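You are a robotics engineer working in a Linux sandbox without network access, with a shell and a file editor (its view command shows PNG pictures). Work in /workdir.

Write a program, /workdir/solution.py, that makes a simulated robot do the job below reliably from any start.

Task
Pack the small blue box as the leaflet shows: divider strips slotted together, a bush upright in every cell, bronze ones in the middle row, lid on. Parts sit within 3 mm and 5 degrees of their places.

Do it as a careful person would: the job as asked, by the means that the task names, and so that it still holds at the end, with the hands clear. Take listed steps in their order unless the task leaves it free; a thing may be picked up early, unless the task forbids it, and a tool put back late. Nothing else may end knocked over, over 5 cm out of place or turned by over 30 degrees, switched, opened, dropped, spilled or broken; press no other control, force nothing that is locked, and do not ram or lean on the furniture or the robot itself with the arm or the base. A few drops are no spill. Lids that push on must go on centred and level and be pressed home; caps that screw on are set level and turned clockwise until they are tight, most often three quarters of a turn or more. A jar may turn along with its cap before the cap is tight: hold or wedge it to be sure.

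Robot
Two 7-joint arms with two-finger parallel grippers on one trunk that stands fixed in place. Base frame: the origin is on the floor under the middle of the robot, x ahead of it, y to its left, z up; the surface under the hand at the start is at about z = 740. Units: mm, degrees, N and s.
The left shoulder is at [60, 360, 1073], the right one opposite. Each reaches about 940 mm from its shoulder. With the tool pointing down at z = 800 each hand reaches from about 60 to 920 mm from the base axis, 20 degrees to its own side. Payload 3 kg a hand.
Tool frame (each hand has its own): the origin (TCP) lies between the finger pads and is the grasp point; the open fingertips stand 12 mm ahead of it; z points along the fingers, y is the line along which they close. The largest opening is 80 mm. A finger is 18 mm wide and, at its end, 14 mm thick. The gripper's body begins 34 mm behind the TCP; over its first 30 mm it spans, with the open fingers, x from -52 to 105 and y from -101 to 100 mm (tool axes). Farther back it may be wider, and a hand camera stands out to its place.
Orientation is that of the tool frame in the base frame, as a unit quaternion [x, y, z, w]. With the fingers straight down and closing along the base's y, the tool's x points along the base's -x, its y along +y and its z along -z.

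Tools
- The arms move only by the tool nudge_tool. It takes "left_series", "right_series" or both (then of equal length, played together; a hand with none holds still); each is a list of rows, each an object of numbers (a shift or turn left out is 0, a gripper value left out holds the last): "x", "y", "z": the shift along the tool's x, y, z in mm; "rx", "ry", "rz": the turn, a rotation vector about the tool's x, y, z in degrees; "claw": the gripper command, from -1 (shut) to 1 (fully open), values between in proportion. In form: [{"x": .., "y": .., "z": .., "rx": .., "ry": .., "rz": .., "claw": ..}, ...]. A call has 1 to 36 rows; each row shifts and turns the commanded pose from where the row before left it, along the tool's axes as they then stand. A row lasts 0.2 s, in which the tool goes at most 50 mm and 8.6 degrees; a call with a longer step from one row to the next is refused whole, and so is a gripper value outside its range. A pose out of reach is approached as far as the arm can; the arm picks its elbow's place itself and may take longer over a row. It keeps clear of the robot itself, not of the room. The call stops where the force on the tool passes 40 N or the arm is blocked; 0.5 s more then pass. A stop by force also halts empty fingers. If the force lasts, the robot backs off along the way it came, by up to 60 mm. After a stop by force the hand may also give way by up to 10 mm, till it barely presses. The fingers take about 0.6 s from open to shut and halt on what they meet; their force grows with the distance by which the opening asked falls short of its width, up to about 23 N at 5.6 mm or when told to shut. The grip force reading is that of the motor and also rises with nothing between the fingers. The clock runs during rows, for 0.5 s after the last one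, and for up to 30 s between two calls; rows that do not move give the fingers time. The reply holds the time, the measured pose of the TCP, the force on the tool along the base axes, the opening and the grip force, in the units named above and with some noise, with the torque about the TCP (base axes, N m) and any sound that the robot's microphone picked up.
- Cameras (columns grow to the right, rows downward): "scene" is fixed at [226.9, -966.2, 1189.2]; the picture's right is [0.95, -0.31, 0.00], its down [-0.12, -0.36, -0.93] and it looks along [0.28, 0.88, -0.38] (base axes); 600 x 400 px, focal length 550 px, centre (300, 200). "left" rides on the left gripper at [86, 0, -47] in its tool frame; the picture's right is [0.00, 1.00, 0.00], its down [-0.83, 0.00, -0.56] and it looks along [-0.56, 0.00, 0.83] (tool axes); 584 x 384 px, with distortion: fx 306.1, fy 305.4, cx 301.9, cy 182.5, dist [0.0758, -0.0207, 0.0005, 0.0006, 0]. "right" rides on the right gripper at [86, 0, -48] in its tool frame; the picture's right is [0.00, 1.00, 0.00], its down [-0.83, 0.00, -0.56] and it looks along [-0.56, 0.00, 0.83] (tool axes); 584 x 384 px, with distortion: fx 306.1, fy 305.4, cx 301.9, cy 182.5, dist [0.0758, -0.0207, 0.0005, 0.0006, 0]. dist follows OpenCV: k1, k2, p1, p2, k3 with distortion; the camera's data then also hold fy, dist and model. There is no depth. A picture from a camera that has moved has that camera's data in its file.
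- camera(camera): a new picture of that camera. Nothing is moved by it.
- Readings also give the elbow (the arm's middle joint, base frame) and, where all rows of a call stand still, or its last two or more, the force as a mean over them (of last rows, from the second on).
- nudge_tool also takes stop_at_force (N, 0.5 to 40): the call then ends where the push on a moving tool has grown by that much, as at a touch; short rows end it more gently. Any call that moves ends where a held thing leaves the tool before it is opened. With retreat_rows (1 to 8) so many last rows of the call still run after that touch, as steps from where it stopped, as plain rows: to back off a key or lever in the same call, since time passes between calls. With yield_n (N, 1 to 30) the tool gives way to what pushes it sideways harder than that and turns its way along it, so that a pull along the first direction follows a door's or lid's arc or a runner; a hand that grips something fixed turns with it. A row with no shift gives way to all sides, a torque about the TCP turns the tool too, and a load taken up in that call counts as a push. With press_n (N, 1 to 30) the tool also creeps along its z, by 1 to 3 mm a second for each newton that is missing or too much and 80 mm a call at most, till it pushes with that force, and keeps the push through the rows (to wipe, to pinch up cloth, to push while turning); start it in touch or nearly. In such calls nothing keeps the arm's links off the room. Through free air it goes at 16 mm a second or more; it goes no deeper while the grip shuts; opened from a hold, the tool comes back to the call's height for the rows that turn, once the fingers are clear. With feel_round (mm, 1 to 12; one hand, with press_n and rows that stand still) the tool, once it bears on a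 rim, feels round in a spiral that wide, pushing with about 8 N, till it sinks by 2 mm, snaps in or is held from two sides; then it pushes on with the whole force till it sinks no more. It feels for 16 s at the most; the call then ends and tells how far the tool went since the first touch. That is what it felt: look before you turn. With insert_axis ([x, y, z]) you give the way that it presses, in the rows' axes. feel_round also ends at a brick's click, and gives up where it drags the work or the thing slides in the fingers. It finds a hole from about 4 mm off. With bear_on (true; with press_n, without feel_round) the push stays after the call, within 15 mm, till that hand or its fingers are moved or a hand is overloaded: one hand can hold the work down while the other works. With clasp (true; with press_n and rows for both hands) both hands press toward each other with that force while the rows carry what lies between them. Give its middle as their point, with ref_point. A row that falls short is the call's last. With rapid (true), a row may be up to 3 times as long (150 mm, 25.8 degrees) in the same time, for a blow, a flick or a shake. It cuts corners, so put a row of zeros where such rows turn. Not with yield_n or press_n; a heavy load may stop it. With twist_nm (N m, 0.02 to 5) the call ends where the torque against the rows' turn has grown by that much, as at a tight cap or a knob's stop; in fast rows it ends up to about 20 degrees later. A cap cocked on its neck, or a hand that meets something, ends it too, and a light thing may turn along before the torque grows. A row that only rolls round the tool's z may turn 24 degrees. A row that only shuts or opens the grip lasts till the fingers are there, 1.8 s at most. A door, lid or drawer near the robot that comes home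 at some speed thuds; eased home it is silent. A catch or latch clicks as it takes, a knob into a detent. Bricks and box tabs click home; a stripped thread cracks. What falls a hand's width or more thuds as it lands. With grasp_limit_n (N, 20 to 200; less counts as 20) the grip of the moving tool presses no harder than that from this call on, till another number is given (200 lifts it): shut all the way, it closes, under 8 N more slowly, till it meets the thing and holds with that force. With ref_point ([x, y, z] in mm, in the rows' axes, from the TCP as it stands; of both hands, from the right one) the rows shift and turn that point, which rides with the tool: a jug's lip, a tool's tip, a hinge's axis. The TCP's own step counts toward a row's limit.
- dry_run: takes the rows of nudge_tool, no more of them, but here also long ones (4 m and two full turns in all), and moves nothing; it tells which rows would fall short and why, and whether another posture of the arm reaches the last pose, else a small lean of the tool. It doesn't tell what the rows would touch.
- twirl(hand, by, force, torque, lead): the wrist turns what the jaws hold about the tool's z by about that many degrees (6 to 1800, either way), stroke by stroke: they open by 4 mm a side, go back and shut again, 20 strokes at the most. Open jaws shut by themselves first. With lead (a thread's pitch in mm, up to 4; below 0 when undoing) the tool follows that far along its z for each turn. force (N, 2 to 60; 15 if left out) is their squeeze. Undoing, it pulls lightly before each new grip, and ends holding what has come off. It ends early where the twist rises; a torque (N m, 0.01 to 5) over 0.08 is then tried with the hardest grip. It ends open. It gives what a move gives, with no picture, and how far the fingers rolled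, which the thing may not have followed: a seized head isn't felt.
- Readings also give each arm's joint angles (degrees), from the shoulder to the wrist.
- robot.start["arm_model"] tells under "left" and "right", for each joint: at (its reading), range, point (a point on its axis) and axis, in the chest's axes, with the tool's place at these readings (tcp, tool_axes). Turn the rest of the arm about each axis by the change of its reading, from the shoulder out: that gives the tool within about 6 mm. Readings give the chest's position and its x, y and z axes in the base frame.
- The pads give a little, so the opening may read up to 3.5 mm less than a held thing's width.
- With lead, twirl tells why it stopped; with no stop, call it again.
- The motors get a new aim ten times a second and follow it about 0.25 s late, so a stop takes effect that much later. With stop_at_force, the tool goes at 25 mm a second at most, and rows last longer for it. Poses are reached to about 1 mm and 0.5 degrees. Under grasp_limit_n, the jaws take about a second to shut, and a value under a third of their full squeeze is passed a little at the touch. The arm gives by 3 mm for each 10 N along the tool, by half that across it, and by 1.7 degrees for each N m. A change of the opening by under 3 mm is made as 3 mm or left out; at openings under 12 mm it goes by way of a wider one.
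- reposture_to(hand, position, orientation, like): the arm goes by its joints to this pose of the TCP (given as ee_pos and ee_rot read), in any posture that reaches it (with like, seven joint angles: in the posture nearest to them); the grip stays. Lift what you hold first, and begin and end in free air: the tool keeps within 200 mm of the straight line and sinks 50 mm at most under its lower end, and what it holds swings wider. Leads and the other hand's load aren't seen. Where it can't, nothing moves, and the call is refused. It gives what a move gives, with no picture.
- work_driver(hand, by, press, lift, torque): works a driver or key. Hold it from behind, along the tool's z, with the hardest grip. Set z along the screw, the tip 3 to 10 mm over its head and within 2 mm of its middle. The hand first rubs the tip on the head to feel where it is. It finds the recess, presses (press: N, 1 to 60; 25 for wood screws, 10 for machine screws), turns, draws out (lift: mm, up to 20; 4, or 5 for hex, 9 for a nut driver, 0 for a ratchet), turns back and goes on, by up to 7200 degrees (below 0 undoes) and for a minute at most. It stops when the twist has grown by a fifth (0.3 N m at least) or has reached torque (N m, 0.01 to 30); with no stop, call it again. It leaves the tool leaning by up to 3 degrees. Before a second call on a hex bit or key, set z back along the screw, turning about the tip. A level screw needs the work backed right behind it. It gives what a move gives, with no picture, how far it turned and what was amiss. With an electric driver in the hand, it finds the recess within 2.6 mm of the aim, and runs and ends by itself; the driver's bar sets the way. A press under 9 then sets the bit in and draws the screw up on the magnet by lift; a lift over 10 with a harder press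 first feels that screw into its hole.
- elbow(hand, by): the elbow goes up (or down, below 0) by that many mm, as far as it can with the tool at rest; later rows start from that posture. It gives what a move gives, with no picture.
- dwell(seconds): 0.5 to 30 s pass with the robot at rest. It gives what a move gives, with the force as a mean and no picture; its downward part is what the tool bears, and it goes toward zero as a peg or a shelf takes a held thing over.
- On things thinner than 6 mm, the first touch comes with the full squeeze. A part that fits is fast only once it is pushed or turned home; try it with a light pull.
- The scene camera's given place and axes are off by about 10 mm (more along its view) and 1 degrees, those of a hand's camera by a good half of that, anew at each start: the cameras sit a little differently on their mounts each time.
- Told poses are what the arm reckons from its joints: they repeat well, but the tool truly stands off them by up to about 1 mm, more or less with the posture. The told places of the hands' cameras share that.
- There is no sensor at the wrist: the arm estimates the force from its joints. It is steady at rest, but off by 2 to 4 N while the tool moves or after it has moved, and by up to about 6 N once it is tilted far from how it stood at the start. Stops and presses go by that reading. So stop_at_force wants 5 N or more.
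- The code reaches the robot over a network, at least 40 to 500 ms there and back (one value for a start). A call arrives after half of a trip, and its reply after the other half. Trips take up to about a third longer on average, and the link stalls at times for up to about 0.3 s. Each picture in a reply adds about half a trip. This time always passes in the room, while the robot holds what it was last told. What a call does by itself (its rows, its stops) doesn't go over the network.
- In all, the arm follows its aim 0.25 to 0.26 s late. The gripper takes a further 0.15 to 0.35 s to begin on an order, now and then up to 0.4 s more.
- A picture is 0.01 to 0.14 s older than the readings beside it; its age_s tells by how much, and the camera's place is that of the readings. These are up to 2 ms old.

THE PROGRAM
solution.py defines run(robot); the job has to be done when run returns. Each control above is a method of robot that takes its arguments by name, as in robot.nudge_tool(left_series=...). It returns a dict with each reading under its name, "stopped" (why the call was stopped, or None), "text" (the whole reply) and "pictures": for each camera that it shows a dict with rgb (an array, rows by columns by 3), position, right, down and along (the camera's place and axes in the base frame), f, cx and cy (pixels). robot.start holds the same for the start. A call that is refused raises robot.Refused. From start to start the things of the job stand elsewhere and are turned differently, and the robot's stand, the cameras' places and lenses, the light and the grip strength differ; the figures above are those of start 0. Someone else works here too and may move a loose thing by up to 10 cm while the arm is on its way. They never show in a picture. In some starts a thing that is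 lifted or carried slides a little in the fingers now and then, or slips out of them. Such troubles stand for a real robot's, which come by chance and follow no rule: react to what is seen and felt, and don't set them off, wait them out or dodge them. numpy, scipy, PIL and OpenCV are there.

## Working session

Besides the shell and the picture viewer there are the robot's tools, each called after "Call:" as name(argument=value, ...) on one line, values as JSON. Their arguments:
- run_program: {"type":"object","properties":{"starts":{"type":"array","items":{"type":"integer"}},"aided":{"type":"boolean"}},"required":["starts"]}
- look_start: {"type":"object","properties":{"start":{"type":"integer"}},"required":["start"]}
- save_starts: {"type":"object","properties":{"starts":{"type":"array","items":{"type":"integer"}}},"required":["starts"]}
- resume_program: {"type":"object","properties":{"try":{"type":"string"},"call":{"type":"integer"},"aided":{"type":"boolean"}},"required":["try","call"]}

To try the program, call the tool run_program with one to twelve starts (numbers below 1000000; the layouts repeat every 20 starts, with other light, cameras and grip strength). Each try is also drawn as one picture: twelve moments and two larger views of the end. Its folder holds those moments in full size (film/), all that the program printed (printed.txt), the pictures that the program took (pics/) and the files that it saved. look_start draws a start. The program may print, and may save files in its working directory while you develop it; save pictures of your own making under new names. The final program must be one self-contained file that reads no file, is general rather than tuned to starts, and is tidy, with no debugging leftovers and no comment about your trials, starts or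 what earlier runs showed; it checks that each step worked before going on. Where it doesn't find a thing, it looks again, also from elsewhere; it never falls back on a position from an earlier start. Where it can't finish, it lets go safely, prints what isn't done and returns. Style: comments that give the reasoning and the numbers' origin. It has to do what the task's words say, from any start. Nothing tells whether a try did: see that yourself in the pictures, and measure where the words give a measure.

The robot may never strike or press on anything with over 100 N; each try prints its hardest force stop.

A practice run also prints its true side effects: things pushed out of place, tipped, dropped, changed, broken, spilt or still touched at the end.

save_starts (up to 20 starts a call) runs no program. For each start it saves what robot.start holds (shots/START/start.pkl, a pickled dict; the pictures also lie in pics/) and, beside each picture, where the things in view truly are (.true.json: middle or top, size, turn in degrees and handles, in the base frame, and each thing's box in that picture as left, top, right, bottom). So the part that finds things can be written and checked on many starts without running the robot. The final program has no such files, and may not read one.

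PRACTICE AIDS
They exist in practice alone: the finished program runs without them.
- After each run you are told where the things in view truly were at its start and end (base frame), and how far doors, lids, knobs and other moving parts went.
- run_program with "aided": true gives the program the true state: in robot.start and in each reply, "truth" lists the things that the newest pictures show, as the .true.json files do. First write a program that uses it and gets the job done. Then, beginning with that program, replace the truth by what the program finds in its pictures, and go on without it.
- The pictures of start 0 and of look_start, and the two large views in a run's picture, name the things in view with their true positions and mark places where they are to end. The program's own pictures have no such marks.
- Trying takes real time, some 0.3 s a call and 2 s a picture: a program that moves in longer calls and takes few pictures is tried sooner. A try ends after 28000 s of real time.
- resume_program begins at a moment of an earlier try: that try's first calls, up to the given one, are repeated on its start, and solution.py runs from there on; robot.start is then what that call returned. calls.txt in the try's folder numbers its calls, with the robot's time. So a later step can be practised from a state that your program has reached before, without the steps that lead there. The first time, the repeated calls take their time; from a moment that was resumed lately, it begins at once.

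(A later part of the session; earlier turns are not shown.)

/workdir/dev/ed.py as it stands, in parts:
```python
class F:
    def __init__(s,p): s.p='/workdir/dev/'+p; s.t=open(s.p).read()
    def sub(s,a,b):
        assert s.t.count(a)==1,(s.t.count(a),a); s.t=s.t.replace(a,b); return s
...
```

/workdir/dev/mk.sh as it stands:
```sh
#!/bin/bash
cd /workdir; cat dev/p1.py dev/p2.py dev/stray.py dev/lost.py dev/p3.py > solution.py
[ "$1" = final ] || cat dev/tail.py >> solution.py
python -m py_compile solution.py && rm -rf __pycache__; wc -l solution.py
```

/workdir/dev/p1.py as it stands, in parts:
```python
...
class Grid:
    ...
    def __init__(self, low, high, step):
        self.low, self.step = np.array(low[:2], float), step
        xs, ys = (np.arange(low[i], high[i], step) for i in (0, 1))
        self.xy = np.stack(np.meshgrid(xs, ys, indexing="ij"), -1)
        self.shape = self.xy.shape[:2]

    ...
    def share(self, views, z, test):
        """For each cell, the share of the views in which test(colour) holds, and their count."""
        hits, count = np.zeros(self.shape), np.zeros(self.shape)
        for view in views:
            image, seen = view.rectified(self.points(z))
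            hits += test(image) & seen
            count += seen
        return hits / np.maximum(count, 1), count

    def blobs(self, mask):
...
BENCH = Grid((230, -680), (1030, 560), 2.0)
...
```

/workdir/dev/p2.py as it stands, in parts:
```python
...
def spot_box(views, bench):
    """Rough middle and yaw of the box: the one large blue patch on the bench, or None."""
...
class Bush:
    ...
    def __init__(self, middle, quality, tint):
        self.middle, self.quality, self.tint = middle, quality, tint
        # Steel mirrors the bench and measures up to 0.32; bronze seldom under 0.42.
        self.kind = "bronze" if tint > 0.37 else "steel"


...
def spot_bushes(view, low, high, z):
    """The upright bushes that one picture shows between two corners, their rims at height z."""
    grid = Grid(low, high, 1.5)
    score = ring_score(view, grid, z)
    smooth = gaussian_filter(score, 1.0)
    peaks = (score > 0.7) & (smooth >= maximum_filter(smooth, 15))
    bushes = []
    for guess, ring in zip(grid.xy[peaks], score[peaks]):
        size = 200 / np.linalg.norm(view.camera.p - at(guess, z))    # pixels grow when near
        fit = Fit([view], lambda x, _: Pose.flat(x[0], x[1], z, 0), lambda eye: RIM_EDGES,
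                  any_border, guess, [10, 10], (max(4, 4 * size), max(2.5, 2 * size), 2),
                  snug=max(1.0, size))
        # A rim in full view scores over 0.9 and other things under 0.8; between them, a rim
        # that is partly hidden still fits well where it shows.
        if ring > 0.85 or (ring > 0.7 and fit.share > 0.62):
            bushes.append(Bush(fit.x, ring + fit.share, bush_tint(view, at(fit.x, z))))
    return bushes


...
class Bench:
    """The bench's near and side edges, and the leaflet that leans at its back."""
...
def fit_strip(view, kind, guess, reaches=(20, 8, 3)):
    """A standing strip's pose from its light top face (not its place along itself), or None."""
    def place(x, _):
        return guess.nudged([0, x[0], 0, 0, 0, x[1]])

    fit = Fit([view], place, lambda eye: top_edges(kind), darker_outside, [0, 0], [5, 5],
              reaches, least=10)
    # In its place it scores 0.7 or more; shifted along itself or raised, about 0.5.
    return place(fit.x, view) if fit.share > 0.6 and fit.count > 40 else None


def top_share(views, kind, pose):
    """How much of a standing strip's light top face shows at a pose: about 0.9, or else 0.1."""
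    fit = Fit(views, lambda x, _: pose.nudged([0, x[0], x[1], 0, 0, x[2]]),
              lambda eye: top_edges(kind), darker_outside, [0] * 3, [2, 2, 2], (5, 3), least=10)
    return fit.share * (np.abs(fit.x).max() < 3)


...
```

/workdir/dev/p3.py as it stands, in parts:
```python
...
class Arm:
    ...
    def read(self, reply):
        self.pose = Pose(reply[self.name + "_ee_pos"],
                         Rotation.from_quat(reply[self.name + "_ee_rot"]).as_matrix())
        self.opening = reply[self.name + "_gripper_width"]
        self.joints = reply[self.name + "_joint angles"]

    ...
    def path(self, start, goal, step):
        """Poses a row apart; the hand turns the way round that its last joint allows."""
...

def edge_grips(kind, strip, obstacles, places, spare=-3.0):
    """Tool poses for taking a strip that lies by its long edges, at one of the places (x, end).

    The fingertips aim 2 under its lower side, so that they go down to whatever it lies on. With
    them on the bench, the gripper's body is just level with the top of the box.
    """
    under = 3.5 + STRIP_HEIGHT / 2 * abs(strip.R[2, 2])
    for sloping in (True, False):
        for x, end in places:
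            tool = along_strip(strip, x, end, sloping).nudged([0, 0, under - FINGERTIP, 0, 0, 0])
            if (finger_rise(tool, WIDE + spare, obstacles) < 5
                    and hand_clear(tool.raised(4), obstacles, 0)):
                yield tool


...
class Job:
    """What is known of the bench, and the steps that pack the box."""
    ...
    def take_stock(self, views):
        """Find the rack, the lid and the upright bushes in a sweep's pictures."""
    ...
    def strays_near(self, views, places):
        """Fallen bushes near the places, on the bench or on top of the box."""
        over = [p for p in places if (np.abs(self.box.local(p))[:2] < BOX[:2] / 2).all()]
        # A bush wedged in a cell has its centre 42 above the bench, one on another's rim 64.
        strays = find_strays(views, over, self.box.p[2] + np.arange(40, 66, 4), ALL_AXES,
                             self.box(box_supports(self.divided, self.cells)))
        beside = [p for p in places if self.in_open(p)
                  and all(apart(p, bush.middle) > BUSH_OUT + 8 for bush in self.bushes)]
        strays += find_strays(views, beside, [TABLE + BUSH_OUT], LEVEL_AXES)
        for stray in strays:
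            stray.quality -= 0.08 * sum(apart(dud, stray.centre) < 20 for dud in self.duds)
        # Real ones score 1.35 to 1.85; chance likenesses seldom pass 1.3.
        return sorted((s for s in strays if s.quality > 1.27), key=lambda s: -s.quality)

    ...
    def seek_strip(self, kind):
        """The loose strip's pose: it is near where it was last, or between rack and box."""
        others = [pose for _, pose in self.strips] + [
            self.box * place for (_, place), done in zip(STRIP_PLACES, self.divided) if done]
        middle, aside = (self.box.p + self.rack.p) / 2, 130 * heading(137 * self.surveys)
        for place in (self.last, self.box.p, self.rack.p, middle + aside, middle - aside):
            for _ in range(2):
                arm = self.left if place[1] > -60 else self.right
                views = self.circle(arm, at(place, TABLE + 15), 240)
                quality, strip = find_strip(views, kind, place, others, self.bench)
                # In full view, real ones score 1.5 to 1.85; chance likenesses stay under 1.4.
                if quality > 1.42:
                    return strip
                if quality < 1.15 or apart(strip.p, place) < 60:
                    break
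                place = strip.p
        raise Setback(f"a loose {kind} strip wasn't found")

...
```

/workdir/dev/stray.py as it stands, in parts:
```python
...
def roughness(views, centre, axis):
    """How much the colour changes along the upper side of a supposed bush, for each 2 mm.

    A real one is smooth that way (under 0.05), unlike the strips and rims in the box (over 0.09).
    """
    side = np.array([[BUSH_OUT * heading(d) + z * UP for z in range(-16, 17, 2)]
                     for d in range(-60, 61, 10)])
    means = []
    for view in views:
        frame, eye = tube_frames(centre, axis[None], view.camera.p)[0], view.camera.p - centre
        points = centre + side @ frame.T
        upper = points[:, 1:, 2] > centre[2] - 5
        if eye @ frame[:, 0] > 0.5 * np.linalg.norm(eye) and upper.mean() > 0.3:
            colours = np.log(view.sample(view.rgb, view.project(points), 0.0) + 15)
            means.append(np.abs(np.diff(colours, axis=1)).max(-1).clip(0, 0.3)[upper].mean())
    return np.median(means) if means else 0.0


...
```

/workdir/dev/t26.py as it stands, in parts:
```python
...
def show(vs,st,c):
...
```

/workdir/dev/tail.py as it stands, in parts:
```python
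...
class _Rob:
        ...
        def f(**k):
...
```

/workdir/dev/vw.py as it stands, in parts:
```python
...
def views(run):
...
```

```bash
cd /workdir; python - <<'E'
exec(open('/workdir/dev/ed.py').read())
with F('p1.py') as f:
    f.sub('''        self.low, self.step = np.array(low[:2], float), step
''','''        self.step = step
''')
    f.sub('''        """For each cell, the share of the views in which test(colour) holds, and their count."""''','''        """For each cell, the share of the views in which test(colour) holds."""''')
    f.sub("        return hits / np.maximum(count, 1), count\n","        return hits / np.maximum(count, 1)\n")
import re
for n in ('p2.py','p3.py'):
    p='/workdir/dev/'+n; s=open(p).read()
    s,c=re.subn(r'(\w+), (?:_|count) = BENCH\.share\(',r'\1 = BENCH.share(',s); print(n,c)
    s,c=re.subn(r'edge_grips\(kind, ',r'edge_grips(',s); print(n,c)
    open(p,'w').write(s)
with F('p2.py') as f:
    f.sub("        # Steel mirrors the bench and measures up to 0.32; bronze seldom under 0.42.\n","        # The limit lies between the bench's warmth (0.24), which steel mirrors, and bronze's (0.5).\n")
    f.sub('''        # A rim in full view scores over 0.9 and other things under 0.8; between them, a rim
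        # that is partly hidden still fits well where it shows.
''','''        # A whole rim scores nearly 1. One that is up to a third hidden counts only if it also
        # fits well where it shows.
''')
    f.sub("    # In its place it scores 0.7 or more; shifted along itself or raised, about 0.5.\n","    # A strip that is raised or shifted along itself matches with one edge at best: half.\n")
    f.sub('''at a pose: about 0.9, or else 0.1."""''','''at a pose, from 0 to 1."""''')
with F('stray.py') as f:
    f.sub("    A real one is smooth that way (under 0.05), unlike the strips and rims in the box (over 0.09).\n","    A real one is smooth that way but for the picture's grain (some 4 %), unlike the strips and\n    rims in the box.\n")
with F('p3.py') as f:
    f.sub("        # Real ones score 1.35 to 1.85; chance likenesses seldom pass 1.3.\n","        # Nearly two thirds of the edges have to show; a likeness by chance has about half.\n")
    f.sub("                # In full view, real ones score 1.5 to 1.85; chance likenesses stay under 1.4.\n","                # Straight edges are common, so 70 % of a strip's have to show. One that half\n                # matches at the side of the pictures is worth a look from nearer.\n")
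E
grep -n "BENCH.share\|edge_grips\|\.share(" dev/p2.py dev/p3.py dev/lost.py dev/stray.py; dev/mk.sh final;  awk 'length>100 {print FILENAME": "FNR": "length}' solution.py; python - <<'E'
exec(open('/workdir/dev/rebuild.py').read())
V=views('023_start85')
job=Job(FakeRobot); job.bench=Bench(V[:12]); job.box=spot_box(V[:12],job.bench); job.take_stock(V[:12])
print([(b.kind,round(float(b.tint),2)) for b in job.bushes],job.strips,job.lid.p)
E
```

```text
p2.py 5
p2.py 0
p3.py 1
p3.py 4
dev/p2.py:15:    blue = BENCH.share(views, TABLE + 30, is_blue)
dev/p2.py:204:        bare = BENCH.share(views, TABLE, is_bench)
dev/p2.py:210:        paper = BENCH.share(views, TABLE, is_paper)
dev/p2.py:262:    dark = BENCH.share(views, TABLE + RACK[2], is_dark)
dev/p2.py:417:        blue = BENCH.share(views, z + HANDLE_TOP - 5, is_blue)
dev/p3.py:282:def edge_grips(strip, obstacles, places, spare=-3.0):
dev/p3.py:505:        bare = BENCH.share(views, TABLE + BUSH_OUT, is_bench)
dev/p3.py:683:                                edge_grips(laid, obstacles, handing_places(kind), 6))):
dev/p3.py:724:                          for tool in edge_grips(strip, obstacles, handing_places(kind))][:2]
dev/p3.py:731:            grips = [(tool, WIDE) for tool in edge_grips(strip, obstacles, places)]
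2273 solution.py
[('bronze', 0.61), ('bronze', 0.58), ('bronze', 0.57), ('bronze', 0.57), ('steel', 0.24), ('steel', 0.24), ('steel', 0.23), ('steel', 0.23), ('steel', 0.22), ('steel', 0.22), ('steel', 0.22), ('steel', 0.21)] [('short', <__main__.Pose object at 0x7f5e473e3650>), ('short', <__main__.Pose object at 0x7f5e473e3710>), ('short', <__main__.Pose object at 0x7f5e473e3170>), ('long', <__main__.Pose object at 0x7f5e473e3230>), ('long', <__main__.Pose object at 0x7f5e473e2030>)] [872.65 322.1  740.04]
```

Call:
run_program(starts=[86,87,88,89,90,91,92,93,94,95,96,105])

```text
start 86: the program ran to its end; ended at 731 s after 356 calls; force stops 0; side effects: none; picture: runs/024_start86/film.png
truly, at the start (base frame, mm): small transit box middle [705.0, -2.0, 763.0], turned 92.0 degrees; long divider strip middle [606.0, 226.0, 762.0], turned -71.0 degrees; long divider strip middle [635.0, 236.0, 762.0], turned -71.0 degrees; short divider strip middle [521.0, 197.0, 762.0], turned -71.0 degrees; short divider strip middle [549.0, 207.0, 762.0], turned -71.0 degrees; short divider strip middle [578.0, 216.0, 762.0], turned -71.0 degrees; steel bush middle [595.0, -223.0, 760.0], turned 156.0 degrees; steel bush middle [712.0, -316.0, 760.0], turned 24.0 degrees; steel bush middle [759.0, -535.0, 760.0], turned -141.0 degrees; steel bush middle [539.0, -387.0, 760.0], turned -36.0 degrees; bronze bush middle [771.0, -386.0, 760.0], turned -41.0 degrees; bronze bush middle [852.0, -401.0, 760.0], turned 124.0 degrees; bronze bush middle [647.0, -399.0, 760.0], turned -83.0 degrees; bronze bush middle [509.0, -474.0, 760.0], turned 159.0 degrees; steel bush middle [658.0, -518.0, 760.0], turned 93.0 degrees; steel bush middle [574.0,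 -300.0, 760.0], turned 42.0 degrees
truly, at the end (base frame, mm): small transit box middle [696.0, -8.0, 763.0], turned 93.0 degrees; long divider strip middle [718.0, -7.0, 760.0], turned -87.0 degrees; long divider strip middle [675.0, -9.0, 760.0], turned -87.0 degrees; short divider strip middle [697.0, -8.0, 760.0], turned 3.0 degrees; short divider strip middle [699.0, -52.0, 760.0], turned 3.0 degrees; short divider strip middle [695.0, 36.0, 760.0], turned 3.0 degrees; steel bush middle [741.0, -28.0, 764.0], turned 175.0 degrees; steel bush middle [739.0, 16.0, 764.0], turned -136.0 degrees; steel bush middle [651.0, 12.0, 764.0], turned -1.0 degrees; steel bush middle [650.0, 56.0, 764.0], turned 89.0 degrees; bronze bush middle [699.0, -74.0, 764.0], turned -160.0 degrees; bronze bush middle [699.0, -31.0, 764.0], turned -173.0 degrees; bronze bush middle [694.0, 58.0, 764.0], turned -50.0 degrees; bronze bush middle [695.0, 14.0, 764.0], turned -154.0 degrees; steel bush middle [654.0, -33.0, 764.0], turned -99.0 degrees; steel bush middle [655.0, -76.0, 764.0], turned 59.0 degrees
The box is packed.

start 87: the program ran to its end; ended at 662 s after 360 calls; force stops 0; side effects: none; picture: runs/024_start87/film.png
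truly, at the start (base frame, mm): small transit box middle [529.0, -17.0, 763.0], turned 6.0 degrees; long divider strip middle [538.0, 231.0, 762.0], turned -129.0 degrees; long divider strip middle [561.0, 212.0, 762.0], turned -129.0 degrees; short divider strip middle [467.0, 288.0, 762.0], turned -129.0 degrees; short divider strip middle [491.0, 269.0, 762.0], turned -129.0 degrees; short divider strip middle [514.0, 250.0, 762.0], turned -129.0 degrees; steel bush middle [451.0, -415.0, 760.0], turned -2.0 degrees; steel bush middle [695.0, -238.0, 760.0], turned -94.0 degrees; steel bush middle [787.0, -353.0, 760.0], turned 153.0 degrees; steel bush middle [603.0, -240.0, 760.0], turned -3.0 degrees; bronze bush middle [581.0, -412.0, 760.0], turned 79.0 degrees; bronze bush middle [651.0, -146.0, 760.0], turned -56.0 degrees; bronze bush middle [545.0, -171.0, 760.0], turned 150.0 degrees; bronze bush middle [592.0, -474.0, 760.0], turned 12.0 degrees; steel bush middle [715.0, -50.0, 760.0], turned -2.0 degrees; steel bush middle [466.0, -152.0, 760.0], turned -167.0 degrees
truly, at the end (base frame, mm): small transit box middle [530.0, -17.0, 763.0], turned 6.0 degrees; long divider strip middle [532.0, -39.0, 760.0], turned -174.0 degrees; long divider strip middle [528.0, 5.0, 760.0], turned -174.0 degrees; short divider strip middle [530.0, -17.0, 760.0], turned 96.0 degrees; short divider strip middle [487.0, -22.0, 760.0], turned -84.0 degrees; short divider strip middle [574.0, -12.0, 760.0], turned -84.0 degrees; steel bush middle [504.0, 25.0, 764.0], turned 51.0 degrees; steel bush middle [556.0, -57.0, 764.0], turned -75.0 degrees; steel bush middle [547.0, 29.0, 764.0], turned 96.0 degrees; steel bush middle [512.0, -62.0, 764.0], turned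 107.0 degrees; bronze bush middle [508.0, -19.0, 764.0], turned 116.0 degrees; bronze bush middle [595.0, -9.0, 764.0], turned -37.0 degrees; bronze bush middle [464.0, -24.0, 764.0], turned 111.0 degrees; bronze bush middle [553.0, -14.0, 764.0], turned 60.0 degrees; steel bush middle [601.0, -53.0, 764.0], turned -87.0 degrees; steel bush middle [469.0, -67.0, 764.0], turned -161.0 degrees
Setback: the fingers missed the bush
The box is packed.

start 88: the program ran to its end; ended at 711 s after 383 calls; force stops 0; side effects: none; picture: runs/024_start88/film.png
truly, at the start (base frame, mm): small transit box middle [531.0, 2.0, 763.0], turned -95.0 degrees; long divider strip middle [445.0, 336.0, 762.0], turned -67.0 degrees; long divider strip middle [473.0, 348.0, 762.0], turned -67.0 degrees; short divider strip middle [363.0, 301.0, 762.0], turned -67.0 degrees; short divider strip middle [390.0, 313.0, 762.0], turned -67.0 degrees; short divider strip middle [418.0, 325.0, 762.0], turned -67.0 degrees; steel bush middle [550.0, -478.0, 760.0], turned 72.0 degrees; steel bush middle [616.0, -145.0, 760.0], turned -83.0 degrees; steel bush middle [494.0, 165.0, 760.0], turned 21.0 degrees; steel bush middle [423.0, 200.0, 760.0], turned 81.0 degrees; bronze bush middle [521.0, -160.0, 760.0], turned -73.0 degrees; bronze bush middle [629.0, -433.0, 760.0], turned 59.0 degrees; bronze bush middle [450.0, -169.0, 760.0], turned -52.0 degrees; bronze bush middle [676.0, -295.0, 760.0], turned -99.0 degrees; steel bush middle [333.0, 45.0, 760.0], turned 84.0 degrees; steel bush middle [362.0, -219.0, 760.0], turned 154.0 degrees
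truly, at the end (base frame, mm): small transit box middle [530.0, 1.0, 763.0], turned -94.0 degrees; long divider strip middle [553.0, 0.0, 760.0], turned -94.0 degrees; long divider strip middle [509.0, 3.0, 760.0], turned -94.0 degrees; short divider strip middle [530.0, 1.0, 760.0], turned -4.0 degrees; short divider strip middle [528.0, -43.0, 760.0], turned 176.0 degrees; short divider strip middle [534.0, 45.0, 760.0], turned -4.0 degrees; steel bush middle [488.0, 27.0, 764.0], turned 141.0 degrees; steel bush middle [579.0, 64.0, 764.0], turned 37.0 degrees; steel bush middle [569.0, -68.0, 764.0], turned -73.0 degrees; steel bush middle [481.0, -61.0, 764.0], turned 43.0 degrees; bronze bush middle [526.0, -66.0, 764.0], turned -119.0 degrees; bronze bush middle [532.0, 23.0, 764.0], turned 97.0 degrees; bronze bush middle [536.0, 66.0, 764.0], turned -45.0 degrees; bronze bush middle [529.0, -22.0, 764.0], turned -46.0 degrees; steel bush middle [576.0, 20.0, 764.0], turned -20.0 degrees; steel bush middle [492.0, 70.0, 764.0], turned 53.0 degrees
The box is packed.

start 89: the program ran to its end; ended at 683 s after 387 calls; force stops 0; side effects: none; picture: runs/024_start89/film.png
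truly, at the start (base frame, mm): small transit box middle [727.0, -131.0, 763.0], turned 16.0 degrees; long divider strip middle [607.0, 206.0, 762.0], turned -105.0 degrees; long divider strip middle [636.0, 198.0, 762.0], turned -105.0 degrees; short divider strip middle [520.0, 229.0, 762.0], turned -105.0 degrees; short divider strip middle [549.0, 221.0, 762.0], turned -105.0 degrees; short divider strip middle [578.0, 213.0, 762.0], turned -105.0 degrees; steel bush middle [601.0, -308.0, 760.0], turned 154.0 degrees; steel bush middle [778.0, -540.0, 760.0], turned -58.0 degrees; steel bush middle [695.0, 14.0, 760.0], turned 18.0 degrees; steel bush middle [818.0, -348.0, 760.0], turned 97.0 degrees; bronze bush middle [846.0, -554.0, 760.0], turned 79.0 degrees; bronze bush middle [779.0, -408.0, 760.0], turned 25.0 degrees; bronze bush middle [578.0, -479.0, 760.0], turned 22.0 degrees; bronze bush middle [573.0, -105.0, 760.0], turned 171.0 degrees; steel bush middle [640.0, -546.0, 760.0], turned -130.0 degrees; steel bush middle [570.0, -205.0, 760.0], turned -7.0 degrees
truly, at the end (base frame, mm): small transit box middle [685.0, -55.0, 763.0], turned 17.0 degrees; long divider strip middle [691.0, -76.0, 760.0], turned 17.0 degrees; long divider strip middle [679.0, -34.0, 760.0], turned -163.0 degrees; short divider strip middle [685.0, -55.0, 760.0], turned -73.0 degrees; short divider strip middle [643.0, -68.0, 760.0], turned -73.0 degrees; short divider strip middle [727.0, -43.0, 760.0], turned -73.0 degrees; steel bush middle [677.0, -105.0, 764.0], turned 170.0 degrees; steel bush middle [693.0, -7.0, 764.0], turned -12.0 degrees; steel bush middle [634.0, -117.0, 764.0], turned -163.0 degrees; steel bush middle [721.0, -91.0, 764.0],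 turned 110.0 degrees; bronze bush middle [706.0, -48.0, 764.0], turned 101.0 degrees; bronze bush middle [748.0, -34.0, 764.0], turned 57.0 degrees; bronze bush middle [665.0, -61.0, 764.0], turned 56.0 degrees; bronze bush middle [622.0, -74.0, 764.0], turned 147.0 degrees; steel bush middle [651.0, -19.0, 764.0], turned -80.0 degrees; steel bush middle [760.0, -78.0, 764.0], turned 87.0 degrees
The box is packed.

start 90: the program ran to its end; ended at 582 s after 317 calls; force stops 0; side effects: none; picture: runs/024_start90/film.png
truly, at the start (base frame, mm): small transit box middle [482.0, -50.0, 763.0], turned -161.0 degrees; long divider strip middle [448.0, 198.0, 762.0], turned -81.0 degrees; long divider strip middle [478.0, 203.0, 762.0], turned -81.0 degrees; short divider strip middle [359.0, 184.0, 762.0], turned -81.0 degrees; short divider strip middle [389.0, 189.0, 762.0], turned -81.0 degrees; short divider strip middle [418.0, 193.0, 762.0], turned -81.0 degrees; steel bush middle [428.0, -415.0, 760.0], turned 77.0 degrees; steel bush middle [365.0, -322.0, 760.0], turned 20.0 degrees; steel bush middle [338.0, -151.0, 760.0], turned 87.0 degrees; steel bush middle [349.0, -421.0, 760.0], turned -46.0 degrees; bronze bush middle [643.0, -160.0, 760.0], turned -26.0 degrees; bronze bush middle [635.0, -307.0, 760.0], turned 157.0 degrees; bronze bush middle [397.0, -257.0, 760.0], turned 45.0 degrees; bronze bush middle [520.0, -238.0, 760.0], turned 55.0 degrees; steel bush middle [469.0, -352.0, 760.0], turned 176.0 degrees; steel bush middle [430.0, -515.0, 760.0], turned -4.0 degrees
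truly, at the end (base frame, mm): small transit box middle [481.0, -49.0, 763.0], turned -161.0 degrees; long divider strip middle [488.0, -70.0, 760.0], turned -161.0 degrees; long divider strip middle [473.0, -29.0, 760.0], turned -161.0 degrees; short divider strip middle [481.0, -49.0, 760.0], turned -71.0 degrees; short divider strip middle [439.0, -64.0, 760.0], turned -71.0 degrees; short divider strip middle [522.0, -35.0, 760.0], turned -71.0 degrees; steel bush middle [404.0, -30.0, 764.0], turned 125.0 degrees; steel bush middle [557.0, -68.0, 764.0], turned 157.0 degrees; steel bush middle [432.0, -112.0, 764.0], turned -176.0 degrees; steel bush middle [445.0, -15.0, 764.0], turned -70.0 degrees; bronze bush middle [543.0, -27.0, 764.0], turned 83.0 degrees; bronze bush middle [502.0, -42.0, 764.0], turned -168.0 degrees; bronze bush middle [460.0, -56.0, 764.0], turned 65.0 degrees; bronze bush middle [419.0, -71.0, 764.0], turned -134.0 degrees; steel bush middle [517.0, -85.0, 764.0], turned 116.0 degrees; steel bush middle [488.0, -1.0, 764.0], turned 63.0 degrees
The box is packed.

start 91: the program ran to its end; ended at 716 s after 374 calls; force stops 0; side effects: none; picture: runs/024_start91/film.png
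truly, at the start (base frame, mm): small transit box middle [637.0, -77.0, 763.0], turned 29.0 degrees; long divider strip middle [589.0, 207.0, 762.0], turned -83.0 degrees; long divider strip middle [619.0, 211.0, 762.0], turned -83.0 degrees; short divider strip middle [500.0, 196.0, 762.0], turned -83.0 degrees; short divider strip middle [530.0, 200.0, 762.0], turned -83.0 degrees; short divider strip middle [560.0, 203.0, 762.0], turned -83.0 degrees; steel bush middle [656.0, -320.0, 760.0], turned 158.0 degrees; steel bush middle [709.0, -493.0, 760.0], turned -89.0 degrees; steel bush middle [533.0, -268.0, 760.0], turned -66.0 degrees; steel bush middle [825.0, -111.0, 760.0], turned 81.0 degrees; bronze bush middle [552.0, -369.0, 760.0], turned 7.0 degrees; bronze bush middle [710.0, -236.0, 760.0], turned -110.0 degrees; bronze bush middle [638.0, -244.0, 760.0], turned 137.0 degrees; bronze bush middle [615.0, -410.0, 760.0], turned 126.0 degrees; steel bush middle [851.0, -331.0, 760.0], turned -129.0 degrees; steel bush middle [826.0, -476.0, 760.0], turned 56.0 degrees
truly, at the end (base frame, mm): small transit box middle [638.0, -79.0, 763.0], turned 29.0 degrees; long divider strip middle [649.0, -98.0, 760.0], turned -151.0 degrees; long divider strip middle [628.0, -60.0, 760.0], turned -151.0 degrees; short divider strip middle [639.0, -79.0, 760.0], turned -61.0 degrees; short divider strip middle [600.0, -100.0, 760.0], turned -61.0 degrees; short divider strip middle [677.0, -58.0, 760.0], turned -60.0 degrees; steel bush middle [681.0, -105.0, 764.0], turned 163.0 degrees; steel bush middle [674.0, -9.0, 764.0], turned -135.0 degrees; steel bush middle [640.0, -128.0, 764.0], turned -153.0 degrees; steel bush middle [603.0, -149.0, 764.0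], turned -39.0 degrees; bronze bush middle [620.0, -89.0, 764.0], turned 33.0 degrees; bronze bush middle [696.0, -47.0, 764.0], turned -9.0 degrees; bronze bush middle [581.0, -110.0, 764.0], turned -46.0 degrees; bronze bush middle [658.0, -67.0, 764.0], turned 157.0 degrees; steel bush middle [559.0, -73.0, 764.0], turned 21.0 degrees; steel bush middle [597.0, -52.0, 764.0], turned 108.0 degrees
Setback: a part slipped out of the right hand
The box is packed.

start 92: the program ran to its end; ended at 628 s after 362 calls; force stops 0; side effects: none; picture: runs/024_start92/film.png
truly, at the start (base frame, mm): small transit box middle [534.0, -17.0, 763.0], turned 72.0 degrees; long divider strip middle [460.0, 276.0, 762.0], turned -92.0 degrees; long divider strip middle [490.0, 275.0, 762.0], turned -92.0 degrees; short divider strip middle [370.0, 279.0, 762.0], turned -92.0 degrees; short divider strip middle [400.0, 278.0, 762.0], turned -92.0 degrees; short divider strip middle [430.0, 277.0, 762.0], turned -92.0 degrees; steel bush middle [560.0, -203.0, 760.0], turned -111.0 degrees; steel bush middle [506.0, -451.0, 760.0], turned 159.0 degrees; steel bush middle [611.0, -365.0, 760.0], turned 155.0 degrees; steel bush middle [434.0, -164.0, 760.0], turned 13.0 degrees; bronze bush middle [683.0, -400.0, 760.0], turned 73.0 degrees; bronze bush middle [518.0, -536.0, 760.0], turned 11.0 degrees; bronze bush middle [673.0, -81.0, 760.0], turned -66.0 degrees; bronze bush middle [410.0, -341.0, 760.0], turned 179.0 degrees; steel bush middle [354.0, -421.0, 760.0], turned 112.0 degrees; steel bush middle [525.0, -344.0, 760.0], turned -74.0 degrees
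truly, at the end (base frame, mm): small transit box middle [534.0, -16.0, 763.0], turned 72.0 degrees; long divider strip middle [555.0, -23.0, 760.0], turned -107.0 degrees; long divider strip middle [513.0, -10.0, 760.0], turned -108.0 degrees; short divider strip middle [534.0, -16.0, 760.0], turned 162.0 degrees; short divider strip middle [521.0, -58.0, 760.0], turned 162.0 degrees; short divider strip middle [548.0, 25.0, 760.0], turned 162.0 degrees; steel bush middle [596.0, 32.0, 764.0], turned -13.0 degrees; steel bush middle [486.0, -24.0, 764.0], turned -147.0 degrees; steel bush middle [512.0, 60.0, 764.0], turned 75.0 degrees; steel bush middle [557.0, -93.0, 764.0], turned -158.0 degrees; bronze bush middle [527.0, -37.0, 764.0], turned 116.0 degrees; bronze bush middle [542.0, 5.0, 764.0], turned 70.0 degrees; bronze bush middle [514.0, -80.0, 764.0], turned -172.0 degrees; bronze bush middle [555.0, 46.0, 764.0], turned -134.0 degrees; steel bush middle [498.0, 18.0, 764.0], turned 141.0 degrees; steel bush middle [472.0, -67.0, 764.0], turned 59.0 degrees
Setback: a part slipped out of the right hand
The box is packed.

start 93: the program ran to its end; ended at 634 s after 360 calls; force stops 0; side effects: none; picture: runs/024_start93/film.png
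truly, at the start (base frame, mm): small transit box middle [537.0, -42.0, 763.0], turned -60.0 degrees; long divider strip middle [521.0, 203.0, 762.0], turned -90.0 degrees; long divider strip middle [551.0, 203.0, 762.0], turned -90.0 degrees; short divider strip middle [431.0, 203.0, 762.0], turned -90.0 degrees; short divider strip middle [461.0, 203.0, 762.0], turned -90.0 degrees; short divider strip middle [491.0, 203.0, 762.0], turned -90.0 degrees; steel bush middle [549.0, -561.0, 760.0], turned -98.0 degrees; steel bush middle [410.0, -456.0, 760.0], turned 70.0 degrees; steel bush middle [642.0, -251.0, 760.0], turned 86.0 degrees; steel bush middle [506.0, -315.0, 760.0], turned -150.0 degrees; bronze bush middle [637.0, -337.0, 760.0], turned 152.0 degrees; bronze bush middle [581.0, -404.0, 760.0], turned -19.0 degrees; bronze bush middle [717.0, -188.0, 760.0], turned -170.0 degrees; bronze bush middle [541.0, -246.0, 760.0], turned -128.0 degrees; steel bush middle [465.0, -201.0, 760.0], turned -42.0 degrees; steel bush middle [509.0, -470.0, 760.0], turned -137.0 degrees
truly, at the end (base frame, mm): small transit box middle [537.0, -41.0, 763.0], turned -59.0 degrees; long divider strip middle [556.0, -29.0, 760.0], turned -59.0 degrees; long divider strip middle [518.0, -52.0, 760.0], turned -59.0 degrees; short divider strip middle [537.0, -41.0, 760.0], turned -149.0 degrees; short divider strip middle [560.0, -78.0, 760.0], turned -149.0 degrees; short divider strip middle [515.0, -2.0, 760.0], turned -149.0 degrees; steel bush middle [489.0, -43.0, 764.0], turned -35.0 degrees; steel bush middle [512.0, -83.0, 764.0], turned 130.0 degrees; steel bush middle [542.0, 38.0, 764.0], turned -168.0 degrees; steel bush middle [563.0, 1.0, 764.0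], turned -116.0 degrees; bronze bush middle [549.0, -59.0, 764.0], turned -178.0 degrees; bronze bush middle [527.0, -22.0, 764.0], turned 12.0 degrees; bronze bush middle [504.0, 16.0, 764.0], turned -126.0 degrees; bronze bush middle [572.0, -97.0, 764.0], turned 142.0 degrees; steel bush middle [608.0, -75.0, 764.0], turned -116.0 degrees; steel bush middle [466.0, -6.0, 764.0], turned 174.0 degrees
Setback: a part slipped out of the right hand
The box is packed.

start 94: the program ran to its end; ended at 629 s after 327 calls; force stops 0; side effects: none; picture: runs/024_start94/film.png
truly, at the start (base frame, mm): small transit box middle [573.0, 46.0, 763.0], turned -163.0 degrees; long divider strip middle [592.0, 250.0, 762.0], turned -96.0 degrees; long divider strip middle [622.0, 247.0, 762.0], turned -96.0 degrees; short divider strip middle [502.0, 259.0, 762.0], turned -96.0 degrees; short divider strip middle [532.0, 256.0, 762.0], turned -96.0 degrees; short divider strip middle [562.0, 253.0, 762.0], turned -96.0 degrees; steel bush middle [574.0, -344.0, 760.0], turned 69.0 degrees; steel bush middle [687.0, -238.0, 760.0], turned 73.0 degrees; steel bush middle [672.0, -150.0, 760.0], turned 73.0 degrees; steel bush middle [732.0, -16.0, 760.0], turned -11.0 degrees; bronze bush middle [790.0, -164.0, 760.0], turned -1.0 degrees; bronze bush middle [499.0, -212.0, 760.0], turned 85.0 degrees; bronze bush middle [795.0, 19.0, 760.0], turned -61.0 degrees; bronze bush middle [755.0, -347.0, 760.0], turned -164.0 degrees; steel bush middle [594.0, -205.0, 760.0], turned 155.0 degrees; steel bush middle [641.0, -470.0, 760.0], turned 112.0 degrees
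truly, at the end (base frame, mm): small transit box middle [574.0, 45.0, 763.0], turned -164.0 degrees; long divider strip middle [580.0, 25.0, 760.0], turned -164.0 degrees; long divider strip middle [568.0, 66.0, 760.0], turned -163.0 degrees; short divider strip middle [574.0, 45.0, 760.0], turned -74.0 degrees; short divider strip middle [532.0, 33.0, 760.0], turned -74.0 degrees; short divider strip middle [616.0, 58.0, 760.0], turned -74.0 degrees; steel bush middle [626.0, 106.0, 764.0], turned 24.0 degrees; steel bush middle [498.0, 69.0, 764.0], turned 4.0 degrees; steel bush middle [566.0, -3.0, 764.0], turned -177.0 degrees; steel bush middle [524.0, -16.0, 764.0], turned 96.0 degrees; bronze bush middle [638.0, 64.0, 764.0], turned 63.0 degrees; bronze bush middle [511.0, 26.0, 764.0], turned 59.0 degrees; bronze bush middle [595.0, 50.0, 764.0], turned -33.0 degrees; bronze bush middle [553.0, 38.0, 764.0], turned -130.0 degrees; steel bush middle [609.0, 10.0, 764.0], turned 170.0 degrees; steel bush middle [583.0, 94.0, 764.0], turned 66.0 degrees
The box is packed.

start 95: the program ran to its end; ended at 1029 s after 548 calls; force stops 0; side effects: none; picture: runs/024_start95/film.png
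truly, at the start (base frame, mm): small transit box middle [731.0, -4.0, 763.0], turned 45.0 degrees; long divider strip middle [593.0, 252.0, 762.0], turned -110.0 degrees; long divider strip middle [621.0, 242.0, 762.0], turned -110.0 degrees; short divider strip middle [508.0, 282.0, 762.0], turned -110.0 degrees; short divider strip middle [536.0, 272.0, 762.0], turned -110.0 degrees; short divider strip middle [565.0, 262.0, 762.0], turned -110.0 degrees; steel bush middle [748.0, -347.0, 760.0], turned -107.0 degrees; steel bush middle [817.0, -173.0, 760.0], turned 102.0 degrees; steel bush middle [560.0, -153.0, 760.0], turned -147.0 degrees; steel bush middle [746.0, -161.0, 760.0], turned 126.0 degrees; bronze bush middle [694.0, -233.0, 760.0], turned -12.0 degrees; bronze bush middle [633.0, -348.0, 760.0], turned -142.0 degrees; bronze bush middle [538.0, -469.0, 760.0], turned 78.0 degrees; bronze bush middle [569.0, 72.0, 760.0], turned 152.0 degrees; steel bush middle [514.0, -314.0, 760.0], turned 74.0 degrees; steel bush middle [630.0, -445.0, 760.0], turned -55.0 degrees
truly, at the end (base frame, mm): small transit box middle [689.0, -16.0, 763.0], turned 45.0 degrees; long divider strip middle [705.0, -31.0, 760.0], turned -135.0 degrees; long divider strip middle [673.0, 0.0, 760.0], turned -135.0 degrees; short divider strip middle [689.0, -16.0, 760.0], turned -45.0 degrees; short divider strip middle [658.0, -47.0, 760.0], turned -45.0 degrees; short divider strip middle [720.0, 15.0, 760.0], turned -45.0 degrees; steel bush middle [705.0, 61.0, 764.0], turned 55.0 degrees; steel bush middle [737.0, -32.0, 764.0], turned -49.0 degrees; steel bush middle [704.0, -62.0, 764.0], turned -120.0 degrees; steel bush middle [767.0, -1.0, 764.0],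 turned 48.0 degrees; bronze bush middle [735.0, 30.0, 764.0], turned 92.0 degrees; bronze bush middle [674.0, -31.0, 764.0], turned -112.0 degrees; bronze bush middle [705.0, -2.0, 764.0], turned 125.0 degrees; bronze bush middle [643.0, -63.0, 764.0], turned -56.0 degrees; steel bush middle [643.0, -1.0, 764.0], turned 101.0 degrees; steel bush middle [673.0, 30.0, 764.0], turned -95.0 degrees
Setback: a part slipped out of the right hand
Setback: a part slipped out of the right hand
Setback: a part slipped out of the right hand
Setback: a part slipped out of the right hand
The box is packed.

start 96: the program ran to its end; ended at 635 s after 358 calls; force stops 0; side effects: none; picture: runs/024_start96/film.png
truly, at the start (base frame, mm): small transit box middle [634.0, 21.0, 763.0], turned -174.0 degrees; long divider strip middle [492.0, 227.0, 762.0], turned -90.0 degrees; long divider strip middle [522.0, 227.0, 762.0], turned -90.0 degrees; short divider strip middle [402.0, 227.0, 762.0], turned -90.0 degrees; short divider strip middle [432.0, 227.0, 762.0], turned -90.0 degrees; short divider strip middle [462.0, 227.0, 762.0], turned -90.0 degrees; steel bush middle [493.0, -78.0, 760.0], turned 67.0 degrees; steel bush middle [595.0, -136.0, 760.0], turned 75.0 degrees; steel bush middle [689.0, -100.0, 760.0], turned 133.0 degrees; steel bush middle [669.0, -315.0, 760.0], turned -124.0 degrees; bronze bush middle [623.0, -196.0, 760.0], turned 91.0 degrees; bronze bush middle [499.0, -286.0, 760.0], turned 170.0 degrees; bronze bush middle [490.0, -203.0, 760.0], turned -100.0 degrees; bronze bush middle [603.0, -289.0, 760.0], turned -92.0 degrees; steel bush middle [509.0, -444.0, 760.0], turned 156.0 degrees; steel bush middle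 [611.0, -415.0, 760.0], turned 89.0 degrees
truly, at the end (base frame, mm): small transit box middle [634.0, 20.0, 763.0], turned -174.0 degrees; long divider strip middle [637.0, -2.0, 760.0], turned -173.0 degrees; long divider strip middle [632.0, 42.0, 760.0], turned -173.0 degrees; short divider strip middle [635.0, 20.0, 760.0], turned -83.0 degrees; short divider strip middle [591.0, 15.0, 760.0], turned -83.0 degrees; short divider strip middle [678.0, 26.0, 760.0], turned -84.0 degrees; steel bush middle [618.0, -26.0, 764.0], turned 55.0 degrees; steel bush middle [705.0, -16.0, 764.0], turned 174.0 degrees; steel bush middle [573.0, -31.0, 764.0], turned 62.0 degrees; steel bush middle [694.0, 72.0, 764.0], turned -177.0 degrees; bronze bush middle [568.0, 13.0, 764.0], turned -113.0 degrees; bronze bush middle [656.0, 23.0, 764.0], turned -169.0 degrees; bronze bush middle [701.0, 27.0, 764.0], turned -79.0 degrees; bronze bush middle [613.0, 17.0, 764.0], turned -105.0 degrees; steel bush middle [651.0, 66.0, 764.0], turned -154.0 degrees; steel bush middle [607.0, 61.0, 764.0], turned -52.0 degrees
Setback: the fingers missed the bush
The box is packed.

start 105: the program ran to its end; ended at 1016 s after 532 calls; force stops 0; side effects: none; picture: runs/024_start105/film.png
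truly, at the start (base frame, mm): small transit box middle [647.0, 52.0, 763.0], turned 7.0 degrees; long divider strip middle [635.0, 266.0, 762.0], turned -99.0 degrees; long divider strip middle [665.0, 261.0, 762.0], turned -99.0 degrees; short divider strip middle [547.0, 280.0, 762.0], turned -99.0 degrees; short divider strip middle [576.0, 275.0, 762.0], turned -99.0 degrees; short divider strip middle [606.0, 270.0, 762.0], turned -99.0 degrees; steel bush middle [573.0, -96.0, 760.0], turned 63.0 degrees; steel bush middle [696.0, -283.0, 760.0], turned -92.0 degrees; steel bush middle [547.0, -269.0, 760.0], turned -77.0 degrees; steel bush middle [768.0, -440.0, 760.0], turned 2.0 degrees; bronze bush middle [643.0, -222.0, 760.0], turned 73.0 degrees; bronze bush middle [741.0, -158.0, 760.0], turned 47.0 degrees; bronze bush middle [573.0, -210.0, 760.0], turned -179.0 degrees; bronze bush middle [695.0, -413.0, 760.0], turned -6.0 degrees; steel bush middle [570.0, -350.0, 760.0], turned -148.0 degrees; steel bush middle [885.0, -326.0, 760.0], turned -87.0 degrees
truly, at the end (base frame, mm): small transit box middle [648.0, 50.0, 763.0], turned 8.0 degrees; long divider strip middle [651.0, 28.0, 760.0], turned -173.0 degrees; long divider strip middle [645.0, 72.0, 760.0], turned -172.0 degrees; short divider strip middle [648.0, 50.0, 760.0], turned -82.0 degrees; short divider strip middle [604.0, 44.0, 760.0], turned -82.0 degrees; short divider strip middle [691.0, 56.0, 760.0], turned -82.0 degrees; steel bush middle [719.0, 15.0, 764.0], turned -22.0 degrees; steel bush middle [633.0, 3.0, 764.0], turned -100.0 degrees; steel bush middle [676.0, 8.0, 764.0], turned -47.0 degrees; steel bush middle [708.0, 102.0, 764.0], turned 159.0 degrees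; bronze bush middle [626.0, 47.0, 764.0], turned 97.0 degrees; bronze bush middle [582.0, 42.0, 764.0], turned -159.0 degrees; bronze bush middle [714.0, 58.0, 764.0], turned 23.0 degrees; bronze bush middle [670.0, 53.0, 764.0], turned -33.0 degrees; steel bush middle [577.0, 85.0, 764.0], turned -27.0 degrees; steel bush middle [621.0, 90.0, 764.0], turned 118.0 degrees
Setback: the fingers missed the bush
Setback: a part slipped out of the right hand
Setback: a part slipped out of the right hand
Setback: a part slipped out of the right hand
The box is packed.
```

```bash
cd /workdir; ls runs/024_start86 runs/024_start86/film; ls runs/024_start86/pics | tail -4; python -c "
from PIL import Image; print(Image.open('runs/024_start86/film.png').size)"; cat runs/024_start86/printed.txt
```

```text
runs/024_start86:
calls.txt
film
film.png
pics
printed.txt
solution.py

runs/024_start86/film:
00_0s.png
01_25s.png
02_58s.png
03_105s.png
04_137s.png
05_180s.png
06_233s.png
07_292s.png
08_366s.png
09_481s.png
10_599s.png
11_731s.png
398_left.json
398_left.png
400_left.json
400_left.png
(1280, 1000)
The box is packed.
```

View /workdir/runs/024_start95/film.png

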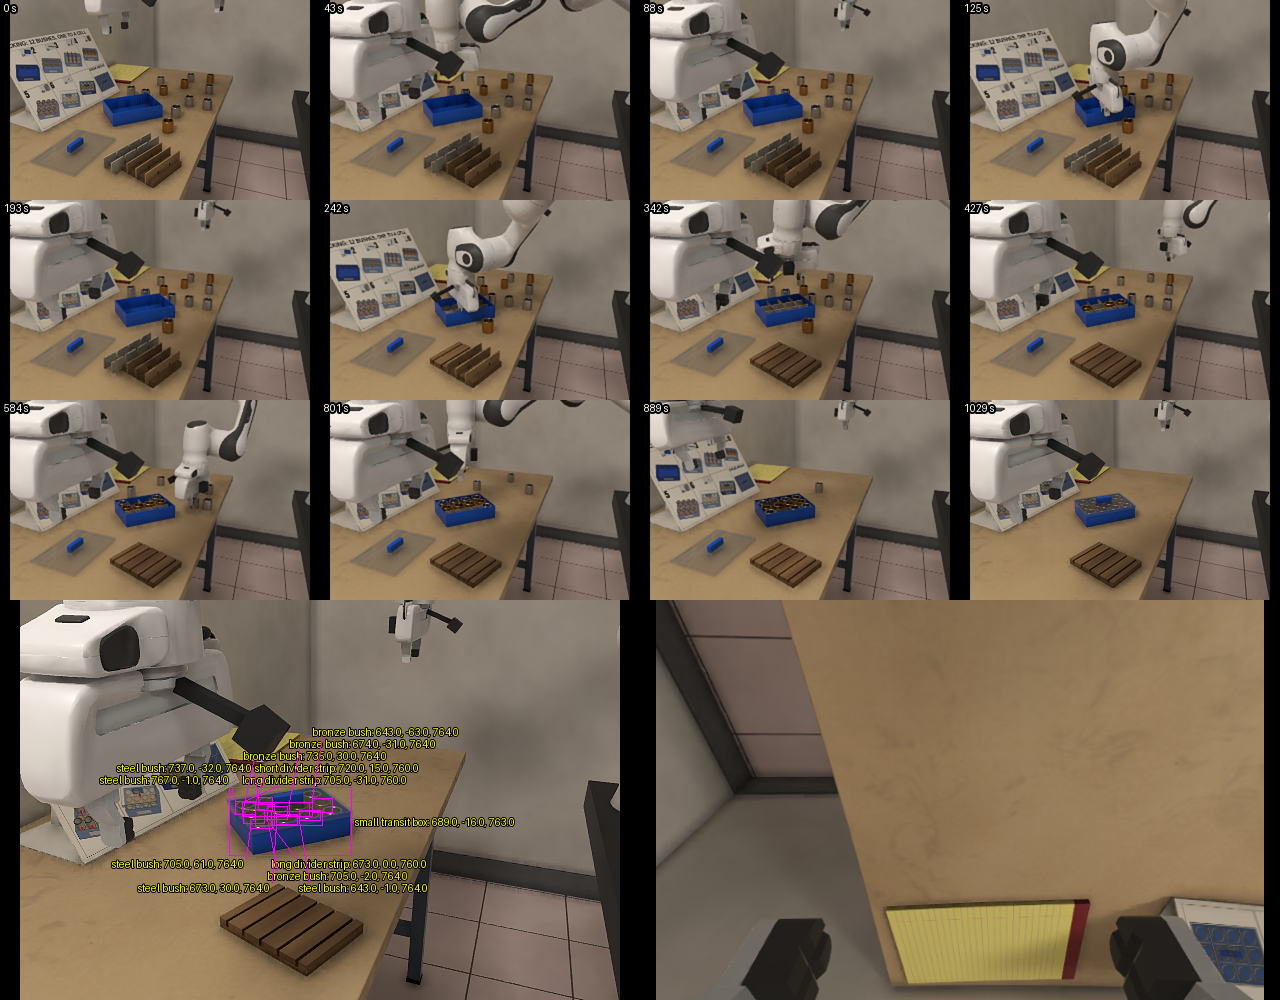

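```bash
cd /workdir; cat > dev/ends.py <<'E'
import sys,glob,cv2,numpy as np,os
r=sys.argv[1]; ims=[]
for d in sorted(glob.glob(f'runs/{r}_start*'),key=lambda d:int(d.split('start')[1])):
    p=sorted(glob.glob(d+'/pics/*_left.png')+glob.glob(d+'/pics/*_right.png'),key=lambda p:int(os.path.basename(p).split('_')[0]))[-int(sys.argv[2]) if len(sys.argv)>2 else -1]
    im=cv2.imread(p)[0:350,80:520].copy(); cv2.putText(im,d.split('start')[1],(5,22),0,.8,(0,255,255),2); ims.append(im)
while len(ims)%4: ims.append(ims[0]*0)
cv2.imwrite('/tmp/a.png',np.vstack([np.hstack(ims[i:i+4]) for i in range(0,len(ims),4)]))
E
python dev/ends.py 024 2
```

```text
(no output)
```

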